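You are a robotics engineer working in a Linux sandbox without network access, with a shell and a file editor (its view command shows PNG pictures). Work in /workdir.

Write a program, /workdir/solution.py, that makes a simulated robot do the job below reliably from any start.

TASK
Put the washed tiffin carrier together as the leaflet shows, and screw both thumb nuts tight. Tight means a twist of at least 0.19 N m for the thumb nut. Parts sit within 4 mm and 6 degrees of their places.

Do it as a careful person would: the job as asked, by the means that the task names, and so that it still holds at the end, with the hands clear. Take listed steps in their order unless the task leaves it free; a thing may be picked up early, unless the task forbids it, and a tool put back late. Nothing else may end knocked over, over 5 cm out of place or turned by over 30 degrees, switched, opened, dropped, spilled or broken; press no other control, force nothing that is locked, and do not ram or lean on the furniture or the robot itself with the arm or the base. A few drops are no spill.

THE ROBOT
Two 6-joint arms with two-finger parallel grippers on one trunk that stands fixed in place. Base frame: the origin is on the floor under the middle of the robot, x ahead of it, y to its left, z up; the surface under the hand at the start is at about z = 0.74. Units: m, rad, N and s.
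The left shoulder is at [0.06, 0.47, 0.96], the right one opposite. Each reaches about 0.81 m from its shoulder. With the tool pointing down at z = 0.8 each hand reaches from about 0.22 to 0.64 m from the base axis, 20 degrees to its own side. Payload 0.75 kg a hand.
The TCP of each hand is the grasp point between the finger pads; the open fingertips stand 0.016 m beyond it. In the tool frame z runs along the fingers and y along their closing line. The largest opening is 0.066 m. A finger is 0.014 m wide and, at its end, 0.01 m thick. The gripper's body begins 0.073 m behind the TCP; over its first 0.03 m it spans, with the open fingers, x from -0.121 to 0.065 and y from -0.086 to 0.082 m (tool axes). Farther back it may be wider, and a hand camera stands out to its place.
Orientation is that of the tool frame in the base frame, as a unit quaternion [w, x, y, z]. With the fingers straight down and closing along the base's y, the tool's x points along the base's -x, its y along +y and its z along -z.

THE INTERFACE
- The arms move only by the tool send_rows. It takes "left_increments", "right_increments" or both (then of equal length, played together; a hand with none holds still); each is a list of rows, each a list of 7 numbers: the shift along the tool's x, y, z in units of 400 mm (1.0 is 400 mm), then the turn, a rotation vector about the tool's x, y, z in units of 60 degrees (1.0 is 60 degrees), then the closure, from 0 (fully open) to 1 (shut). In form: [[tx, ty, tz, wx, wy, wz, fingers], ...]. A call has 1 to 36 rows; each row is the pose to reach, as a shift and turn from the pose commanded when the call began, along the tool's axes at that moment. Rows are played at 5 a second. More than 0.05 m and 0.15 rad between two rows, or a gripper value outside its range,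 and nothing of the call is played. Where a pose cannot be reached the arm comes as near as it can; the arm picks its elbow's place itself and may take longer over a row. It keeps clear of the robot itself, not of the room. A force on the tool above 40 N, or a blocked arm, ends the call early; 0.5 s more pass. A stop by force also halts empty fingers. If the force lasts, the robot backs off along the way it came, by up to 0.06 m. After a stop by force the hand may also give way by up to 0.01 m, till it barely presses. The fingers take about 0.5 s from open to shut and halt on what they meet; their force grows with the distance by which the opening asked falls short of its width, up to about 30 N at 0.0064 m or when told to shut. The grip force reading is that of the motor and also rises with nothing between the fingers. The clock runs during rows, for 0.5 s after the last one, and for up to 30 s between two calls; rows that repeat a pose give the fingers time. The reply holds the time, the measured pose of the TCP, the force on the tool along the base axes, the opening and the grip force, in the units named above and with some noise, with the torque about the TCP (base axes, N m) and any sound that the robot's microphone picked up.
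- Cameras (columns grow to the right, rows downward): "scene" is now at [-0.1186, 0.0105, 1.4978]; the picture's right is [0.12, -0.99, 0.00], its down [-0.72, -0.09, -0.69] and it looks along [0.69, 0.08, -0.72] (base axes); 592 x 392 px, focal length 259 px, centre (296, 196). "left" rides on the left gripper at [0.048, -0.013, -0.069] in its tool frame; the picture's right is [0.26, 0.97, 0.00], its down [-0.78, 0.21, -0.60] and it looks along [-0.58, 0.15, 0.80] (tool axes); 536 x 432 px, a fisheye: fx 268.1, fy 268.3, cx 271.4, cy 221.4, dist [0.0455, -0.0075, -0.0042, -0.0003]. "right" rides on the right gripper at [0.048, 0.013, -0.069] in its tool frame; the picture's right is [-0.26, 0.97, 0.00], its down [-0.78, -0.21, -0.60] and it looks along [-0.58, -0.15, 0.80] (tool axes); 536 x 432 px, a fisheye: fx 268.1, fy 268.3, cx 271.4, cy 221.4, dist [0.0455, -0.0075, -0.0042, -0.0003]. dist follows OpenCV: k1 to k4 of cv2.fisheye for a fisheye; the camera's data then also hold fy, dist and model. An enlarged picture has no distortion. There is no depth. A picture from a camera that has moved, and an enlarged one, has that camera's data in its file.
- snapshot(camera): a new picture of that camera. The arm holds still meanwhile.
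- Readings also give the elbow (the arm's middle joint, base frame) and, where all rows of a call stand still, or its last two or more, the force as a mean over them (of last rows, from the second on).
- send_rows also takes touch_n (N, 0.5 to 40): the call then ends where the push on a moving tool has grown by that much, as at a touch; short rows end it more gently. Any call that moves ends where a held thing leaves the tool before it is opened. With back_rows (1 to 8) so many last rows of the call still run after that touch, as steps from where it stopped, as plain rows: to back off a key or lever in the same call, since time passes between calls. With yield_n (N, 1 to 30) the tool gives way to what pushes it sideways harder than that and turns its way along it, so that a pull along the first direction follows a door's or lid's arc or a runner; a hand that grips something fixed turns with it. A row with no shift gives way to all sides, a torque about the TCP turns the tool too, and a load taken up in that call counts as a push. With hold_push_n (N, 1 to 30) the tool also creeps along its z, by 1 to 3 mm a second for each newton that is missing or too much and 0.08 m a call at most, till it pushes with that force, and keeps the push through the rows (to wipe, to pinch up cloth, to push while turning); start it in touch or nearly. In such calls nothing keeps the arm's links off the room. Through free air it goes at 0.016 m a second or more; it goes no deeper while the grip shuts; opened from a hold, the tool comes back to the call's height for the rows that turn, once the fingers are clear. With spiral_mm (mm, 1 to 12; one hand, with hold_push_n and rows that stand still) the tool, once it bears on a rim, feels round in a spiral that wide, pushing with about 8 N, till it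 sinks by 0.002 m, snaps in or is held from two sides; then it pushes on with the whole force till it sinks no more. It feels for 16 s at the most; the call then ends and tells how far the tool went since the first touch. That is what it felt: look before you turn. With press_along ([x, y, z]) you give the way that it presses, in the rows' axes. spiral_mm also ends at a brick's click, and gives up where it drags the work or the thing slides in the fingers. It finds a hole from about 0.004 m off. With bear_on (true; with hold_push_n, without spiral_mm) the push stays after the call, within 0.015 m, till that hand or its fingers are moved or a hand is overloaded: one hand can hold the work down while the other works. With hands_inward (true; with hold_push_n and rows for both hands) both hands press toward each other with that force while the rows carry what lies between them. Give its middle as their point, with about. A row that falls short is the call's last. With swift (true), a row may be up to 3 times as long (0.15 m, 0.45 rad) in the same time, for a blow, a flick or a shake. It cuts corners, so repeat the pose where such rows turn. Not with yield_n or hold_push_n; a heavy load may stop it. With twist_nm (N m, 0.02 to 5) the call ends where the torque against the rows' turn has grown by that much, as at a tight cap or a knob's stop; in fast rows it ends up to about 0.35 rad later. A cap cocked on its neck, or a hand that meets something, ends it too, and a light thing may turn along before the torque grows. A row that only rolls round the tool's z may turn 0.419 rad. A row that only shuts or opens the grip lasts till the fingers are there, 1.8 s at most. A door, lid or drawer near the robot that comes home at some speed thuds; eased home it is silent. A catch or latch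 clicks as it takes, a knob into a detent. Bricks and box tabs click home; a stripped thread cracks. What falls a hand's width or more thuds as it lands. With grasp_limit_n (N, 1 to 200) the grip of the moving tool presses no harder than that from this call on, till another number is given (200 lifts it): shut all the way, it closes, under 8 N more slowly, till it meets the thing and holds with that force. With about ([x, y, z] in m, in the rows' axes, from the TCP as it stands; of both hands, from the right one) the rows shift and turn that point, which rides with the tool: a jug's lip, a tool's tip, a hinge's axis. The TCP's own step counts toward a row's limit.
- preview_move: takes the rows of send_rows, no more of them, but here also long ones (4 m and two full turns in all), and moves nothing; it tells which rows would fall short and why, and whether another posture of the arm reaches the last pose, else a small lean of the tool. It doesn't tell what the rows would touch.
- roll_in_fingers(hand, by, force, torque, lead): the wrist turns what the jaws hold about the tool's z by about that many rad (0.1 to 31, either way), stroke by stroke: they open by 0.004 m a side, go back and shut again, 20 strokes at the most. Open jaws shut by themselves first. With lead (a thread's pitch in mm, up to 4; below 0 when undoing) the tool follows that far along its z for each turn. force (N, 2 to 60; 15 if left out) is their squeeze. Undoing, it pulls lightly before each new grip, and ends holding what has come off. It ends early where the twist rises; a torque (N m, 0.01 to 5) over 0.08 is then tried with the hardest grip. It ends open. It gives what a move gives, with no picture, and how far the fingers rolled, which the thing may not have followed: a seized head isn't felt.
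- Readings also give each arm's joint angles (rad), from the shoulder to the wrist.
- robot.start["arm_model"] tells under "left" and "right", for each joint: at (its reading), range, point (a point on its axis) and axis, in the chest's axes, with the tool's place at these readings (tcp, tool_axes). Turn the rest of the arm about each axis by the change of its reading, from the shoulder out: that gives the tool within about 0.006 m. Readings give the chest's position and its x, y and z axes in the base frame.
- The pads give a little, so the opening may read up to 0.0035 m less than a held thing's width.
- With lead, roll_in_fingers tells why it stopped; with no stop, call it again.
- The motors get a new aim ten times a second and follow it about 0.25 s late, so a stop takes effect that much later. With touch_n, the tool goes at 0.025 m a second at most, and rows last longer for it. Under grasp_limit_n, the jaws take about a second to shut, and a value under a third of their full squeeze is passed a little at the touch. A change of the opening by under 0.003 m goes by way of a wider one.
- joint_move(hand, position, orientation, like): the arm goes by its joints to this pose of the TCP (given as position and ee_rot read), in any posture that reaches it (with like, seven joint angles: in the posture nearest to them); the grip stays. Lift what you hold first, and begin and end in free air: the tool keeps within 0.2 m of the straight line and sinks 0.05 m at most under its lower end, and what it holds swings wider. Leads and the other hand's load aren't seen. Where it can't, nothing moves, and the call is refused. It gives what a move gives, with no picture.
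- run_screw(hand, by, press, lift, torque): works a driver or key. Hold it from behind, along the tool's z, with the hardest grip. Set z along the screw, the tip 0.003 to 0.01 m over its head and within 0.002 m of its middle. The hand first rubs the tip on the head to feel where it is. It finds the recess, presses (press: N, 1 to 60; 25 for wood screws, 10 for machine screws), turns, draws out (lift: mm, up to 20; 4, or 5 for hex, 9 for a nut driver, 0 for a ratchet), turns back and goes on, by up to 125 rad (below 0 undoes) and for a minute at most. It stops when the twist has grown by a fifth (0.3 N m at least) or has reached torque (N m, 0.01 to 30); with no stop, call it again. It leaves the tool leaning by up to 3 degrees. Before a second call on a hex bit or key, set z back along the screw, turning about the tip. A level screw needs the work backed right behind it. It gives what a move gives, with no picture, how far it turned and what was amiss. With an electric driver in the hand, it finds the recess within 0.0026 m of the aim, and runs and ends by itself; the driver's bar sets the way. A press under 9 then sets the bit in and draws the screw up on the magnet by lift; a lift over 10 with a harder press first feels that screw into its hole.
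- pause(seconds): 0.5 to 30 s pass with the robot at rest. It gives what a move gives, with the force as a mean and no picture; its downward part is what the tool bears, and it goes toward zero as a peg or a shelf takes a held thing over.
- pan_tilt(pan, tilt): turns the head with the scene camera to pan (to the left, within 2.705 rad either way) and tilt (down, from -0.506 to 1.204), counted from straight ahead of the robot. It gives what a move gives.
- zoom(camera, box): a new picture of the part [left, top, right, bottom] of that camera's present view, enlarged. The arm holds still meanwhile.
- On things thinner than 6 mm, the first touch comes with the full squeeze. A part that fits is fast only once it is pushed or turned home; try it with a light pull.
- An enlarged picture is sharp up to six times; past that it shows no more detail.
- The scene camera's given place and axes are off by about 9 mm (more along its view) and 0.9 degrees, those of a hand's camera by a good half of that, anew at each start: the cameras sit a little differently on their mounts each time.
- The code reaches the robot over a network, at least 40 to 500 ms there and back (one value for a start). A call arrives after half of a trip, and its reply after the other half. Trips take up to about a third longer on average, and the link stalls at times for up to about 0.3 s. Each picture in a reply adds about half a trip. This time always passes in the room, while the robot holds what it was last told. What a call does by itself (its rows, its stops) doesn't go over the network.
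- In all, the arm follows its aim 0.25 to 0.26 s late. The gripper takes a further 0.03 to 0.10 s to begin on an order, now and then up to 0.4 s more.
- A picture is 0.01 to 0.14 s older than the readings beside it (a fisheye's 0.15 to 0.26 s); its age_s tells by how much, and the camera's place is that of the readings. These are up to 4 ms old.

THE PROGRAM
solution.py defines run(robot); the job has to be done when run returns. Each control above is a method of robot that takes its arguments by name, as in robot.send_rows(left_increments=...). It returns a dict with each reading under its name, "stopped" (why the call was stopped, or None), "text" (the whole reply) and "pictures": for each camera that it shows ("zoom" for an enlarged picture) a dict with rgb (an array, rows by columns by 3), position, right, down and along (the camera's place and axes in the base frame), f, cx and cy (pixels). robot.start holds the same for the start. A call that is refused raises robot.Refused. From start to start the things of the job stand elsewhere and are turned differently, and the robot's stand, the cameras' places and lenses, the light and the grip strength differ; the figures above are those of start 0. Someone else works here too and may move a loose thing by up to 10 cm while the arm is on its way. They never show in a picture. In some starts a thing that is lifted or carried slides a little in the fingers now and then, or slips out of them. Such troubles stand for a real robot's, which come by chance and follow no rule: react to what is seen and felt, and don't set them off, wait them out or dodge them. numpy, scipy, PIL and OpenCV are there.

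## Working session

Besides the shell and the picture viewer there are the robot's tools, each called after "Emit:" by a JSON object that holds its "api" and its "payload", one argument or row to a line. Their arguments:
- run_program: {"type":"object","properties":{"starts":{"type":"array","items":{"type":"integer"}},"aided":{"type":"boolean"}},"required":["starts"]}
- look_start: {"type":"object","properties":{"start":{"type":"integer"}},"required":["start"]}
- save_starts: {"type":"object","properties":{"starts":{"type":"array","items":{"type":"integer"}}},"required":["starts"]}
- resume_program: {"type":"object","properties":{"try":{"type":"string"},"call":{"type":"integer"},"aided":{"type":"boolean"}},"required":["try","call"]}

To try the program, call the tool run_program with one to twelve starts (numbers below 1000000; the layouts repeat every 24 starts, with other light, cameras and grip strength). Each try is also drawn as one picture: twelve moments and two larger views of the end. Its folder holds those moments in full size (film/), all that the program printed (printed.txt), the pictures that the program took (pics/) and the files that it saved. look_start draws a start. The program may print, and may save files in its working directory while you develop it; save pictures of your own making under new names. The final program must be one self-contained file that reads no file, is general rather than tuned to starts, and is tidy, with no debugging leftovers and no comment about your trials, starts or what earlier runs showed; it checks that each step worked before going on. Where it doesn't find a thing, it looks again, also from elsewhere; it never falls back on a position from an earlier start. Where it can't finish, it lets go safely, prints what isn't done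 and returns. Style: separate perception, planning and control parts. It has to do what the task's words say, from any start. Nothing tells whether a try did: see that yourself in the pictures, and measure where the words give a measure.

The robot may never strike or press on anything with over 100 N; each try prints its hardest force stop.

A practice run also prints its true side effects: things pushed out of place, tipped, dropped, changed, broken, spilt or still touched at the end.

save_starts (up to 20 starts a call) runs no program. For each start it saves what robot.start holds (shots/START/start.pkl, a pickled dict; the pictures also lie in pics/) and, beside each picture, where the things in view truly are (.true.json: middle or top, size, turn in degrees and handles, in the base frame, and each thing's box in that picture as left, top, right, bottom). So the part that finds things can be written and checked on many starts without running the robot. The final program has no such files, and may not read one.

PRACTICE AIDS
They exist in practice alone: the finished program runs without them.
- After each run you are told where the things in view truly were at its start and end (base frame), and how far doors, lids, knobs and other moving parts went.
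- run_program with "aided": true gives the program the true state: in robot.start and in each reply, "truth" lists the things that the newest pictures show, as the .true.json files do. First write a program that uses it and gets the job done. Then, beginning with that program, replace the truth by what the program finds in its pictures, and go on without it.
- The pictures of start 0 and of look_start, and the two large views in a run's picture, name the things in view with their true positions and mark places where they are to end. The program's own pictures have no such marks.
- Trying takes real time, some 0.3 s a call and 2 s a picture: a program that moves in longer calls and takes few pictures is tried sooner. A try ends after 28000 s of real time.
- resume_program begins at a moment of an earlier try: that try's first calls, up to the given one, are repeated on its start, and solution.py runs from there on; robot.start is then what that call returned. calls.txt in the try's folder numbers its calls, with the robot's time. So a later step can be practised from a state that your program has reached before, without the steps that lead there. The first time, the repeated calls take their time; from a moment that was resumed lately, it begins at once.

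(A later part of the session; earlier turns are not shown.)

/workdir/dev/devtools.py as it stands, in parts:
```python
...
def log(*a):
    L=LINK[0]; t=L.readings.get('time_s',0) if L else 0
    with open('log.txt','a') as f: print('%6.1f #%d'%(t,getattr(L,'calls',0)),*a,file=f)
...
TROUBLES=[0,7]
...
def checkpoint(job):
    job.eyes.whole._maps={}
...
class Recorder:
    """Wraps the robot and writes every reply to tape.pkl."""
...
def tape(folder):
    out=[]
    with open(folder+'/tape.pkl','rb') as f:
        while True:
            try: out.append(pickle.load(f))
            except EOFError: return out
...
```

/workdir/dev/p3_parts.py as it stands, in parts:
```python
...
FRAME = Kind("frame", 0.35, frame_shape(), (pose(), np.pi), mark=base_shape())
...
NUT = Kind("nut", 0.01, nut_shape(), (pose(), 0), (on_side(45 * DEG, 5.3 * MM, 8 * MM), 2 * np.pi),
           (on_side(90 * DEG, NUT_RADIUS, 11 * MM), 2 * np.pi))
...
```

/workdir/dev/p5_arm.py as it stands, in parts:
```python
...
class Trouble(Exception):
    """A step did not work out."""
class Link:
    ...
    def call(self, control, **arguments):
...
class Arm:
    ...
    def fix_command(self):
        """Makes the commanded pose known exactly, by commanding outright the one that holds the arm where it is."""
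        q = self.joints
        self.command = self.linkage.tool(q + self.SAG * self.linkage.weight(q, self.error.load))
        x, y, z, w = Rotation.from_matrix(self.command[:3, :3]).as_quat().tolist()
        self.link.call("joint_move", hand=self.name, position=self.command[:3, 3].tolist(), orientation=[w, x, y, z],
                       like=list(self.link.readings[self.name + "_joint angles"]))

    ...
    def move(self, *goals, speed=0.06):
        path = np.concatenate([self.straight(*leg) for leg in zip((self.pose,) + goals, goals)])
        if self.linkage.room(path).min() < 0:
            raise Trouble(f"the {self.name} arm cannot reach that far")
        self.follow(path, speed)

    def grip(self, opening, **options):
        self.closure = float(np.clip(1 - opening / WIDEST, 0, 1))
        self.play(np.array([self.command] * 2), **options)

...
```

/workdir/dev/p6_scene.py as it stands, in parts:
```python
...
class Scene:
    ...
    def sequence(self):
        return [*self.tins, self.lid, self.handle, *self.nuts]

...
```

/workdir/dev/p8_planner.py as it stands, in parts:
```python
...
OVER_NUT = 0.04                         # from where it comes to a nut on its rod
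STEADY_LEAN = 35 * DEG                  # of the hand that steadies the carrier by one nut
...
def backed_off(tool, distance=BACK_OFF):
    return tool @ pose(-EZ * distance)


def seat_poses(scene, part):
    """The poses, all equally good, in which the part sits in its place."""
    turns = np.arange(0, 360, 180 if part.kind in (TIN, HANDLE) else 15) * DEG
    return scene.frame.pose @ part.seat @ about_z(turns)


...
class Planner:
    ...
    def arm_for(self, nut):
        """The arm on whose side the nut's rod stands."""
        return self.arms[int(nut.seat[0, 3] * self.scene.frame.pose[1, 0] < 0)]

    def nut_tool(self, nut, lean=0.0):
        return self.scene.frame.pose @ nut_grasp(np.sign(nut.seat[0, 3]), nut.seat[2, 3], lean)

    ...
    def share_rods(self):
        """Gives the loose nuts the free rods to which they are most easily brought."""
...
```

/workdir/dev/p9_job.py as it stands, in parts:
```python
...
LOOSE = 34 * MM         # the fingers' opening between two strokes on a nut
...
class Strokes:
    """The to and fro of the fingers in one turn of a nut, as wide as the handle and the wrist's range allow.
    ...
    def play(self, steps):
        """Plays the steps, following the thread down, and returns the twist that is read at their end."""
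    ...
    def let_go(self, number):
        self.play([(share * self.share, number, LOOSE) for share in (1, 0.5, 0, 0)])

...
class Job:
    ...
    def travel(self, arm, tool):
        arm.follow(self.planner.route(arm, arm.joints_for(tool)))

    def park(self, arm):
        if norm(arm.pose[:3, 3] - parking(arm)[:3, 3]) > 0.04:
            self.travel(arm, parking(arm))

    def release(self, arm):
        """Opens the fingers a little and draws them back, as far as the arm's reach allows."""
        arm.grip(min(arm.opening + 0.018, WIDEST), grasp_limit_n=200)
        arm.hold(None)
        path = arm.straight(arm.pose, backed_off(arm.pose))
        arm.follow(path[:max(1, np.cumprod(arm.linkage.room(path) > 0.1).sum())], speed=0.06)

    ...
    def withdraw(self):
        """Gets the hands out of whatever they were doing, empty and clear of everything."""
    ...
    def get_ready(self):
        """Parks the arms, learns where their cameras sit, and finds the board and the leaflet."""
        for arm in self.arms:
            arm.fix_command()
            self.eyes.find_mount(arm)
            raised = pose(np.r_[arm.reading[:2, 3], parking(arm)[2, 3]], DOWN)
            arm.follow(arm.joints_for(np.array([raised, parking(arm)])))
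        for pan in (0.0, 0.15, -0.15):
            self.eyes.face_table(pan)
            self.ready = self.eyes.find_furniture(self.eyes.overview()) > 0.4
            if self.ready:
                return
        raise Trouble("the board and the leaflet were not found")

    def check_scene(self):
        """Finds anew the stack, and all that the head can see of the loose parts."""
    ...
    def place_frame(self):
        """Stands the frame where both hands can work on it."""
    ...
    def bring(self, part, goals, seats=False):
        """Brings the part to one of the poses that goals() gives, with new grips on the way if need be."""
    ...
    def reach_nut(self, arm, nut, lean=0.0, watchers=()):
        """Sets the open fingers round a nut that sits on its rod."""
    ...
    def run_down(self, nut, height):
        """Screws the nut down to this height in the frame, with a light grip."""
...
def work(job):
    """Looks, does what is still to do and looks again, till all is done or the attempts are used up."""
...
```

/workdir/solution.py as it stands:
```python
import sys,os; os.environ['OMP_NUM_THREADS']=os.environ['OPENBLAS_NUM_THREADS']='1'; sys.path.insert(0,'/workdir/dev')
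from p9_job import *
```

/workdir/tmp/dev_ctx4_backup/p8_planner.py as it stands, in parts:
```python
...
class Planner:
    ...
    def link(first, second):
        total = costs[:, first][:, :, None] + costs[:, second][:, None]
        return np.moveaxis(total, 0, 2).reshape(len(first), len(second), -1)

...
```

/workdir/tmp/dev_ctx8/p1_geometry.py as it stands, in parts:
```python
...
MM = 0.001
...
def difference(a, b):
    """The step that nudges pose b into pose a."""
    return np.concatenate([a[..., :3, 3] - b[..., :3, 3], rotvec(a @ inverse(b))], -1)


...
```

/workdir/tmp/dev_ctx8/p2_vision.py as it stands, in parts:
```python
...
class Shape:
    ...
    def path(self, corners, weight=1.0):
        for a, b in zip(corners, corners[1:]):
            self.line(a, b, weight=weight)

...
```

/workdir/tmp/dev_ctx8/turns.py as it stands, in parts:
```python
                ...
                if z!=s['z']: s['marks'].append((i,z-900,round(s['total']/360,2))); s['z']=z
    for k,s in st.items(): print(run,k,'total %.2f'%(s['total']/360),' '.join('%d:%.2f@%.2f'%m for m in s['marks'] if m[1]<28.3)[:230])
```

View /workdir/tmp/ramp.png

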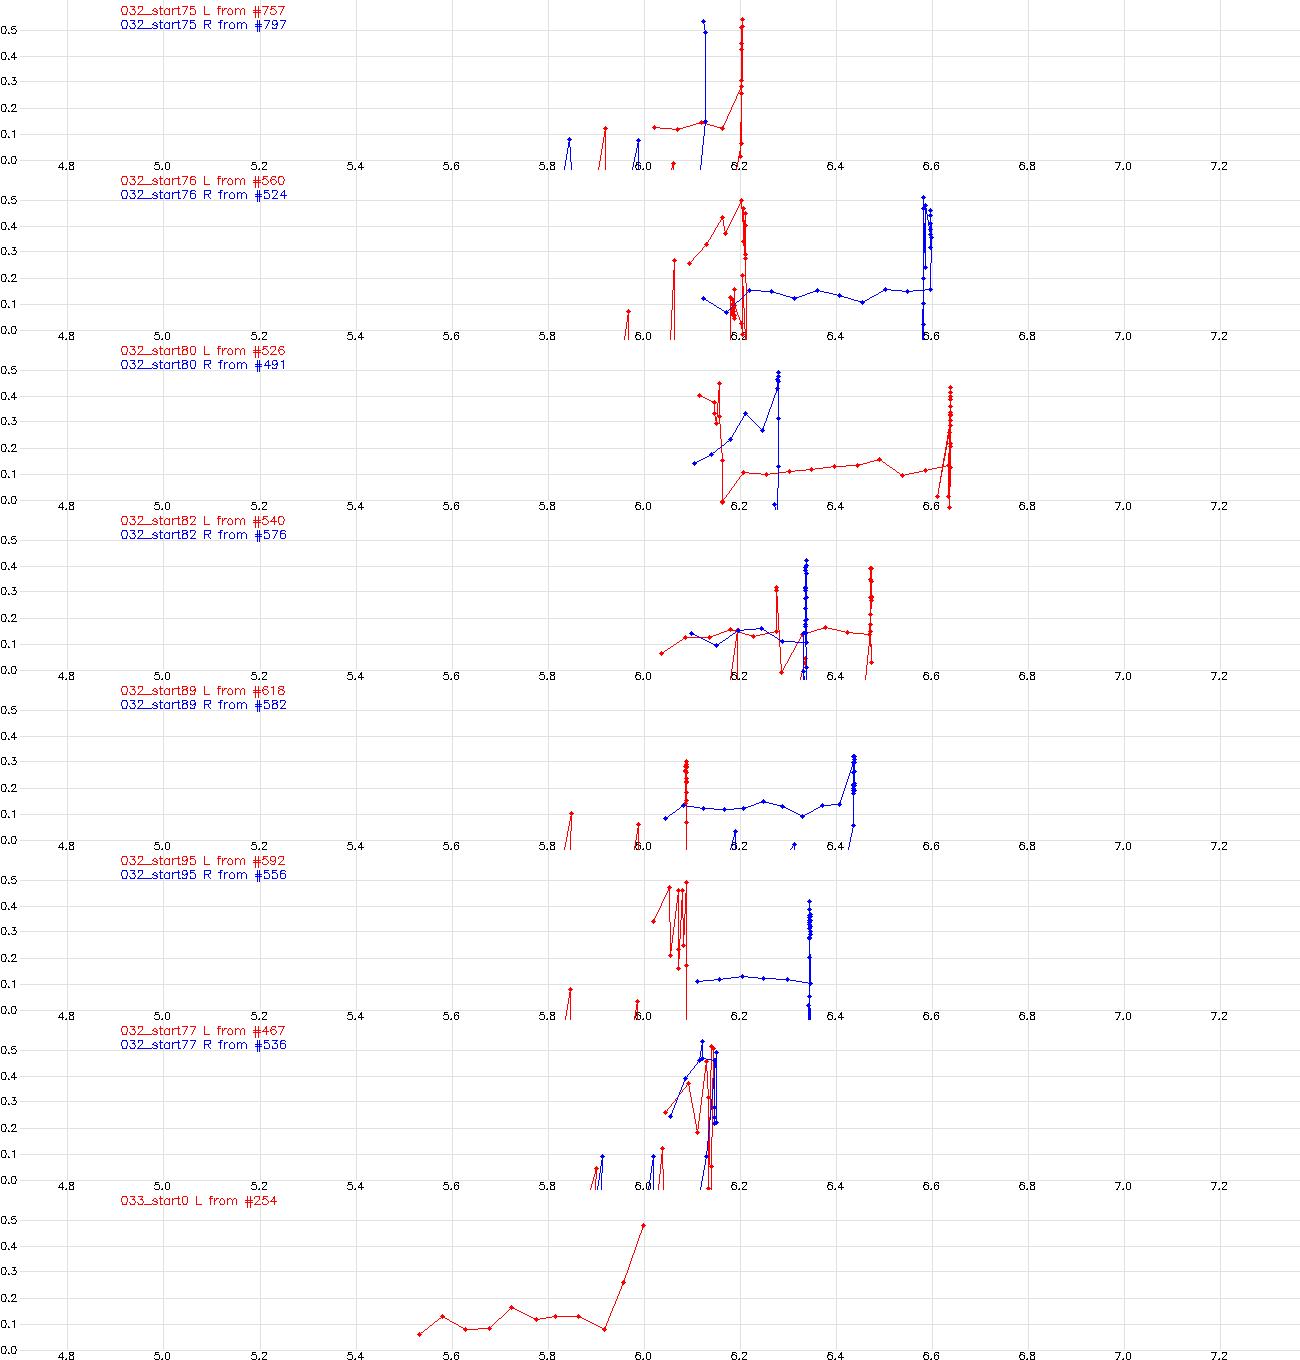

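```bash
cd /workdir/dev; cat > off.py <<'E'
import sys,numpy as np, devtools as D
w=lambda a:(a+90)%180-90
for run in sys.argv[1:]:
    T=D.tape('/workdir/runs/'+run); st={}; P={'L':[],'R':[]}
    for i,(n,a,r) in enumerate(T):
        tr=r.get('truth') or []
        fr=[t for t in tr if t['name']=='carrier frame']
        if not fr: continue
        fr=fr[0]; nuts={}
        for t in tr:
            if t['name']=='thumb nut' and 0.92<t['centre'][2]<0.9345 and np.hypot(*(np.array(t['centre'][:2])-fr['centre'][:2]))<0.08:
                side='L' if t['centre'][1]>fr['centre'][1] else 'R'; yaw=t['yaw']-fr['yaw']; nuts[side]=t
                s=st.setdefault(side,dict(yaw=yaw,total=0))
                s['total']+=-((yaw-s['yaw']+330)%360-330); s['yaw']=yaw
        H=[t for t in tr if t['name']=='carrying handle']; Ld=[t for t in tr if t['name']=='tin lid']
        if len(nuts)<2 or not H or not Ld or n!='send_rows': continue
        mid=(np.array(nuts['L']['centre'])+nuts['R']['centre'])/2
        for side,h in (('L','left'),('R','right')):
            if h+'_increments' in a and a[h+'_increments'][-1][6]>0.95 and a[h+'_increments'][-1][5]>0.01:
                d=(np.array(H[0]['centre'])-mid)*1000; e=(np.array(Ld[0]['centre'])-mid)*1000
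                P[side].append([st[side]['total']/360,d[0],d[1],w(H[0]['yaw']-fr['yaw']),H[0]['tilt'],H[0]['foot_top_z'][0]*1000-750,e[0],e[1],Ld[0]['tilt'],nuts[side]['foot_top_z'][0]*1000-750,*r[h+'_force'],i])
    for k,p in P.items():
        if p: p=np.array(p); m=p[:12].mean(0); print(run,k,'#%d count %.2f..%.2f handle dx %.1f dy %.1f yaw %.1f tilt %.1f z %.1f lid %.1f %.1f t%.1f nutz %.1f F %.0f %.0f %.0f'%(p[0,-1],p[0,0],p[:,0].max(),*m[1:-1]))
E
python off.py $(cd ../runs; ls -d 032*) $(cd ../runs; ls -d 031*)
```

```text
032_start75 L #758 count 6.07..6.20 handle dx -0.6 dy 0.4 yaw 0.4 tilt 0.0 z 165.0 lid 2.0 1.9 t0.0 nutz 169.0 F 1 -0 0
032_start75 R #1001 count 6.13..6.13 handle dx -0.8 dy 0.3 yaw 0.0 tilt 0.0 z 165.0 lid 2.2 1.7 t0.0 nutz 169.0 F -1 -0 0
032_start76 L #561 count 6.13..6.21 handle dx -0.4 dy 0.8 yaw -0.3 tilt 0.3 z 164.8 lid -1.5 -1.0 t0.3 nutz 169.8 F 0 2 1
032_start76 R #525 count 6.17..6.60 handle dx -0.1 dy 0.5 yaw 0.0 tilt 0.0 z 164.2 lid -1.2 -0.9 t0.0 nutz 168.3 F 0 0 0
032_start77 L #468 count 6.09..6.14 handle dx -0.1 dy -0.4 yaw -1.0 tilt 0.0 z 165.0 lid 1.9 1.3 t0.0 nutz 169.0 F -0 0 -0
032_start77 R #537 count 6.09..6.15 handle dx -0.3 dy -0.2 yaw -0.8 tilt 0.0 z 165.0 lid 1.9 1.0 t0.0 nutz 169.0 F 0 0 0
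032_start80 L #527 count 6.15..6.64 handle dx 0.2 dy 0.9 yaw -0.2 tilt 0.0 z 164.7 lid -1.8 -1.6 t0.0 nutz 168.8 F 1 -1 -0
032_start80 R #492 count 6.14..6.28 handle dx 0.4 dy 0.8 yaw -0.4 tilt 0.1 z 164.8 lid -2.0 -1.6 t0.1 nutz 169.2 F -1 -1 2
032_start81 L #448 count 6.08..6.14 handle dx -0.3 dy 0.6 yaw 0.0 tilt 0.0 z 165.0 lid 1.0 0.3 t0.0 nutz 169.0 F -0 0 -0
032_start81 R #484 count 6.10..6.12 handle dx -0.1 dy 0.4 yaw 0.0 tilt 0.0 z 165.0 lid 1.2 0.3 t0.0 nutz 169.0 F 0 1 1
032_start82 L #541 count 6.09..6.47 handle dx -0.3 dy 0.5 yaw -0.1 tilt 0.0 z 164.5 lid 1.5 1.5 t0.0 nutz 168.5 F -0 0 -0
032_start82 R #577 count 6.15..6.34 handle dx 0.1 dy 0.5 yaw 0.0 tilt 0.3 z 164.6 lid 1.8 1.3 t0.3 nutz 169.5 F -1 -3 4
032_start84 L #515 count 6.12..6.27 handle dx 0.4 dy 0.7 yaw -0.9 tilt 0.0 z 165.0 lid 0.6 1.4 t0.0 nutz 169.0 F 1 -1 0
032_start84 R #549 count 6.14..6.25 handle dx 0.3 dy 0.9 yaw -0.8 tilt 0.0 z 165.0 lid 1.0 1.6 t0.0 nutz 169.0 F 0 1 0
032_start86 L #599 count 6.13..6.30 handle dx 0.2 dy 1.1 yaw 0.8 tilt 0.0 z 165.0 lid 1.8 2.2 t0.0 nutz 169.1 F -1 1 0
032_start86 R #636 count 6.11..6.30 handle dx 0.1 dy 0.7 yaw 0.7 tilt 0.0 z 165.0 lid 1.4 2.5 t0.0 nutz 169.0 F 0 0 1
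032_start88 L #502 count 6.10..6.15 handle dx 0.9 dy 0.9 yaw 0.2 tilt 0.0 z 165.0 lid 2.3 0.9 t0.0 nutz 169.0 F 2 -1 0
032_start88 R #538 count 6.09..6.14 handle dx 1.0 dy 1.1 yaw 0.2 tilt 0.0 z 165.0 lid 2.3 0.9 t0.0 nutz 169.0 F 0 0 0
032_start89 L #619 count 6.09..6.09 handle dx 0.6 dy 0.7 yaw 0.4 tilt 0.0 z 165.0 lid 1.1 0.9 t0.0 nutz 169.0 F 0 1 -0
032_start89 R #583 count 6.08..6.44 handle dx 0.5 dy 0.5 yaw 0.0 tilt 0.0 z 164.5 lid 0.9 0.8 t0.0 nutz 168.4 F -0 0 0
032_start90 L #480 count 6.11..6.24 handle dx 1.0 dy 1.1 yaw 0.2 tilt 0.0 z 165.0 lid -0.5 0.5 t0.0 nutz 169.0 F 2 -2 -0
032_start90 R #445 count 6.11..6.27 handle dx 1.0 dy 1.0 yaw 0.0 tilt 0.0 z 165.0 lid -0.8 0.4 t0.0 nutz 169.0 F 1 1 0
032_start95 L #593 count 6.05..6.09 handle dx 0.3 dy 0.9 yaw 0.1 tilt 0.0 z 165.0 lid -2.6 -0.1 t0.0 nutz 169.0 F 1 -0 1
032_start95 R #557 count 6.16..6.35 handle dx 0.2 dy 1.0 yaw 0.0 tilt 0.0 z 165.0 lid -2.6 -0.1 t0.0 nutz 169.0 F -1 -0 0
031_start25 L #543 count 4.79..4.84 handle dx 0.1 dy -0.1 yaw 0.8 tilt 1.0 z 164.0 lid 1.4 -1.7 t0.5 nutz 170.0 F 0 1 1
031_start25 R #440 count 4.92..7.17 handle dx -0.7 dy 1.2 yaw 0.4 tilt 0.0 z 165.0 lid 1.8 1.7 t0.0 nutz 169.6 F 1 2 1
031_start31 R #478 count 4.92..7.24 handle dx -0.2 dy 1.1 yaw 0.0 tilt 0.0 z 165.0 lid 1.7 0.9 t0.0 nutz 169.5 F 0 1 1
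031_start35 L #528 count 4.94..6.24 handle dx 1.4 dy 1.3 yaw 0.2 tilt 0.0 z 165.0 lid -0.6 -0.2 t0.0 nutz 169.5 F 0 -0 0
031_start35 R #603 count 4.91..6.05 handle dx 0.5 dy 1.5 yaw -0.8 tilt 0.0 z 164.7 lid -0.4 0.5 t0.0 nutz 169.7 F 0 1 0
031_start37 L #515 count 4.90..6.14 handle dx -0.2 dy 0.3 yaw 0.4 tilt 0.2 z 164.7 lid 1.5 0.3 t0.0 nutz 169.7 F -0 -0 0
031_start37 R #435 count 4.92..6.28 handle dx -1.1 dy 1.5 yaw 0.0 tilt 0.0 z 165.0 lid 0.9 1.5 t0.0 nutz 169.6 F 1 1 0
031_start48 L #417 count 4.90..6.24 handle dx 1.1 dy 0.8 yaw -0.1 tilt 0.0 z 165.0 lid 0.1 0.7 t0.0 nutz 169.6 F 0 -0 0
031_start48 R #487 count 4.89..6.09 handle dx 1.4 dy 1.5 yaw 0.0 tilt 0.0 z 164.8 lid 0.4 1.0 t0.0 nutz 169.7 F 1 2 0
031_start54 L #473 count 4.85..6.25 handle dx 1.1 dy -0.3 yaw 0.0 tilt 0.0 z 165.0 lid -0.4 -1.3 t0.0 nutz 169.7 F -2 2 -0
031_start54 R #548 count 4.92..6.00 handle dx 1.1 dy 1.3 yaw 0.1 tilt 0.2 z 164.7 lid -0.0 0.2 t0.2 nutz 169.8 F -0 0 0
```

```bash
cd /workdir/dev; cat > ident.py <<'E'
import sys,numpy as np, devtools as D
w=lambda a:(a+180)%360-180
K={'032_start75':'L hard1, R stuck','032_start76':'R hard, L soft','032_start77':'soft soft','032_start80':'R soft, L soft->hard1','032_start81':'L ?','032_start82':'L hard1 R hard','032_start89':'R hard1 L stuck','032_start95':'R hard L soft','031_start25':'R hard','031_start31':'R hard'}
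for run in sys.argv[1:]:
    T=D.tape('/workdir/runs/'+run)
    for n,a,r in T[::-1]:
        tr=r.get('truth') or []
        if sum(t['name']=='thumb nut' for t in tr)==2 and len(tr)>=9: break
    fr=[t for t in tr if t['name']=='carrier frame'][0]; H=[t for t in tr if t['name']=='carrying handle'][0]
    nuts=[t for t in tr if t['name']=='thumb nut']
    print(run,'frame yaw %4d handle-frame %4d'%(fr['yaw'],w(H['yaw']-fr['yaw'])),'nut0 on','L' if nuts[0]['centre'][1]>nuts[1]['centre'][1] else 'R','tins',[int(w(t['yaw']-fr['yaw'])) for t in tr if t['name']=='food tin'],K.get(run,''))
E
python ident.py $(cd ../runs; ls -d 032*) $(cd ../runs; ls -d 031* | grep -v -e 50 -e 63)
```

```text
032_start75 frame yaw  -94 handle-frame    0 nut0 on R tins [0, -180, -180] L hard1, R stuck
032_start76 frame yaw -111 handle-frame -180 nut0 on R tins [-180, -180, 0] R hard, L soft
032_start77 frame yaw -103 handle-frame -180 nut0 on R tins [-179, -180, -180] soft soft
032_start80 frame yaw   70 handle-frame -180 nut0 on L tins [1, -180, 0] R soft, L soft->hard1
032_start81 frame yaw   86 handle-frame -180 nut0 on L tins [-1, -180, -180] L ?
032_start82 frame yaw  -90 handle-frame -180 nut0 on L tins [-180, 1, -179] L hard1 R hard
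032_start84 frame yaw  -96 handle-frame   -1 nut0 on R tins [179, -1, -180] 
032_start86 frame yaw -113 handle-frame -179 nut0 on L tins [-180, -1, 0] 
032_start88 frame yaw   81 handle-frame -180 nut0 on R tins [-179, -180, 0] 
032_start89 frame yaw  -96 handle-frame    1 nut0 on L tins [1, 1, 1] R hard1 L stuck
032_start90 frame yaw  -98 handle-frame    1 nut0 on R tins [-180, 0, -179] 
032_start95 frame yaw   80 handle-frame -180 nut0 on R tins [-179, 0, 0] R hard L soft
031_start25 frame yaw  -89 handle-frame    0 nut0 on L tins [0, 0, -180] R hard
031_start31 frame yaw -102 handle-frame    1 nut0 on L tins [0, 0, -179] R hard
031_start35 frame yaw -101 handle-frame   -1 nut0 on R tins [-1, 179, -1] 
031_start37 frame yaw -100 handle-frame -180 nut0 on L tins [0, -180, -180] 
031_start48 frame yaw -100 handle-frame    0 nut0 on R tins [-180, 179, -180] 
031_start54 frame yaw   77 handle-frame    0 nut0 on L tins [179, -180, 0] 
```

```bash
cd /workdir/dev; cat > x_cycle.py <<'E'
import sys,os; os.environ['OMP_NUM_THREADS']=os.environ['OPENBLAS_NUM_THREADS']='1'; sys.path.insert(0,'/workdir/dev')
from p9_job import *
import p9_job, p8_planner, p7_eyes, p6_scene, p2_vision
for m in (p8_planner,p7_eyes,p6_scene,p2_vision): m.print=lambda *a,**k:None
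CNT={}; DIR=[1]
def track(r):
    tr=r.get('truth') or []; fr=[t for t in tr if t['name']=='carrier frame']
    if not fr: return
    fr=fr[0]
    for t in tr:
        if t['name']=='thumb nut' and 0.92<t['centre'][2]<0.9345 and np.hypot(*(np.array(t['centre'][:2])-fr['centre'][:2]))<0.08:
            side='left' if t['centre'][1]>fr['centre'][1] else 'right'; yaw=t['yaw']-fr['yaw']
            s=CNT.setdefault(side,dict(yaw=yaw,total=0)); o=330 if DIR[0]==1 else 180
            s['total']+=-((yaw-s['yaw']+o)%360-o)/360; s['yaw']=yaw
class Rec(DEV.Recorder):
    def put(s,n,a,r): track(r); DEV.Recorder.put(s,n,a,r)
class X(Job):
    def assemble(self):
        scene=self.scene
        if not scene.tins[0].seated: self.place_frame()
        for part in scene.sequence():
            if part.pose is None: raise Trouble('not found')
            if not part.seated:
                DEV.log('=====',part.name); DEV.checkpoint(self)
                if part.kind is NUT: self.planner.share_rods()
                self.bring(part,lambda:seat_poses(scene,part),seats=True)
            if part.kind is NUT: self.run_down(part,169.45*MM)
    def left_undone(self): return [p for p in self.scene.parts if p.kind is not FRAME and not p.seated]+[n for n in self.scene.nuts if n.seat[2,3]>169.7*MM]
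    def setup(self,nut,other,steady=True):
        arm,steadier=self.planner.arm_for(nut),self.planner.arm_for(other)
        self.travel(arm,backed_off(self.planner.nut_tool(nut),OVER_NUT))
        if steady: self.reach_nut(steadier,other,STEADY_LEAN); steadier.grip(0,grasp_limit_n=8)
        else: self.park(steadier)
        self.reach_nut(arm,nut); return arm,steadier
def turn(job,nut,sign,until=None,most=14):
    arm=job.planner.arm_for(nut); S=Strokes(arm); c=lambda:CNT[arm.name]['total']; out=['%.2f'%c()]; stuck=0; done=False
    f=np.mean([S.play([(sign*s,0,LOOSE) for s in ss]) for ss in ((-0.5,-1,-0.5,-0.5),(0,0))])
    for k in range(most):
        pre=[(sign*s,0,LOOSE) for s in ((0,-0.35,-1,-1) if k==0 else (1,0.35,-0.35,-1,-1))]+[(-sign,0,0)]*2
        for s in (-1/3,1/3,1):
            c0=c(); t=sign*(S.play(pre+[(sign*s,0,0)]*2)-f); pre=[]; d=sign*(c()-c0)*360
            out.append('%.2f@%.2f'%(t,c())); stuck=stuck+1 if d<3 else 0
            done=(t>0.33 or stuck>=2) if sign>0 else (c()<until or stuck>=5)
            if done: break
        if done: break
    S.let_go(0); nut.seat[2,3]=(174.83-c())*MM
    DEV.log('X',arm.name[0].upper(),'on ' if sign>0 else 'off','f%.2f'%f,' '.join(out))
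def rif(job,nut,n=6):
    arm=job.planner.arm_for(nut)
    for k in range(n):
        S=Strokes(arm); S.play([(s,0,LOOSE) for s in (-0.35,-0.8,-0.8)])
        r=job.link.call('roll_in_fingers',hand=arm.name,by=0.7,lead=1.0,torque=0.3,force=30)
        txt=[l for l in r['text'].split('\n') if not l.startswith(('left','right','chest','head','truth'))]
        d=difference(arm.reading,S.start); DEV.log('X rif',arm.name,'%.2f'%CNT[arm.name]['total'],txt,r['stopped'],DEV.fmt(d))
        arm.fix_command(); arm.grip(LOOSE); nut.seat[2,3]=(174.83-CNT[arm.name]['total'])*MM; arm.move(job.planner.nut_tool(nut),speed=0.03)
        if len(txt)>3: break
def run(robot):
    job=X(Rec(robot)); DEV.TROUBLES[1]=4; work(job); DIR[0]=0
    A,B=job.scene.nuts
    def phase(name,nut,other,steps,steady=True):
        DEV.log('X phase',name,{k:round(v['total'],2) for k,v in CNT.items()}); DEV.checkpoint(job)
        for attempt in range(2):
            try:
                arm,steadier=job.setup(nut,other,steady)
                while steps:
                    s=steps.pop(0)
                    turn(job,nut,1) if s=='on' else turn(job,nut,-1,5.85) if s=='off' else job.reach_nut(arm,nut) if s=='look' else rif(job,nut)
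                job.release(arm)
                if steady: job.release(steadier)
                return
            except Trouble as t:
                DEV.log('X TROUBLE',t); job.withdraw(); job.check_scene()
    phase(1,A,B,['on','off','on','look','off','on'])
    phase(2,B,A,['on','off','look','on'])
    phase(3,A,B,['off','look','on'])
    phase(4,B,A,['off','look','on','rif'])
    phase(5,A,B,['off','look','on','rif'],steady=False)
E
cp x_cycle.py ../solution.py; python -c "import x_cycle"; grep -n "print(" p2_vision.py p6_scene.py p7_eyes.py | head
```

```text
p6_scene.py:250:    print('   likely', kind.name, [(round(f, 2), round(tilt_of(p) / DEG)) for f, p in fits])  #DEV
p6_scene.py:304:    print('votes', votes[best], votes[second])  #DEV
p7_eyes.py:92:                print(f'  {kind.name} sweep 0.00 fit {fit:.2f}', found.pose[:3, 3].round(3), round(tilt_of(found.pose) / DEG))  #DEV
```

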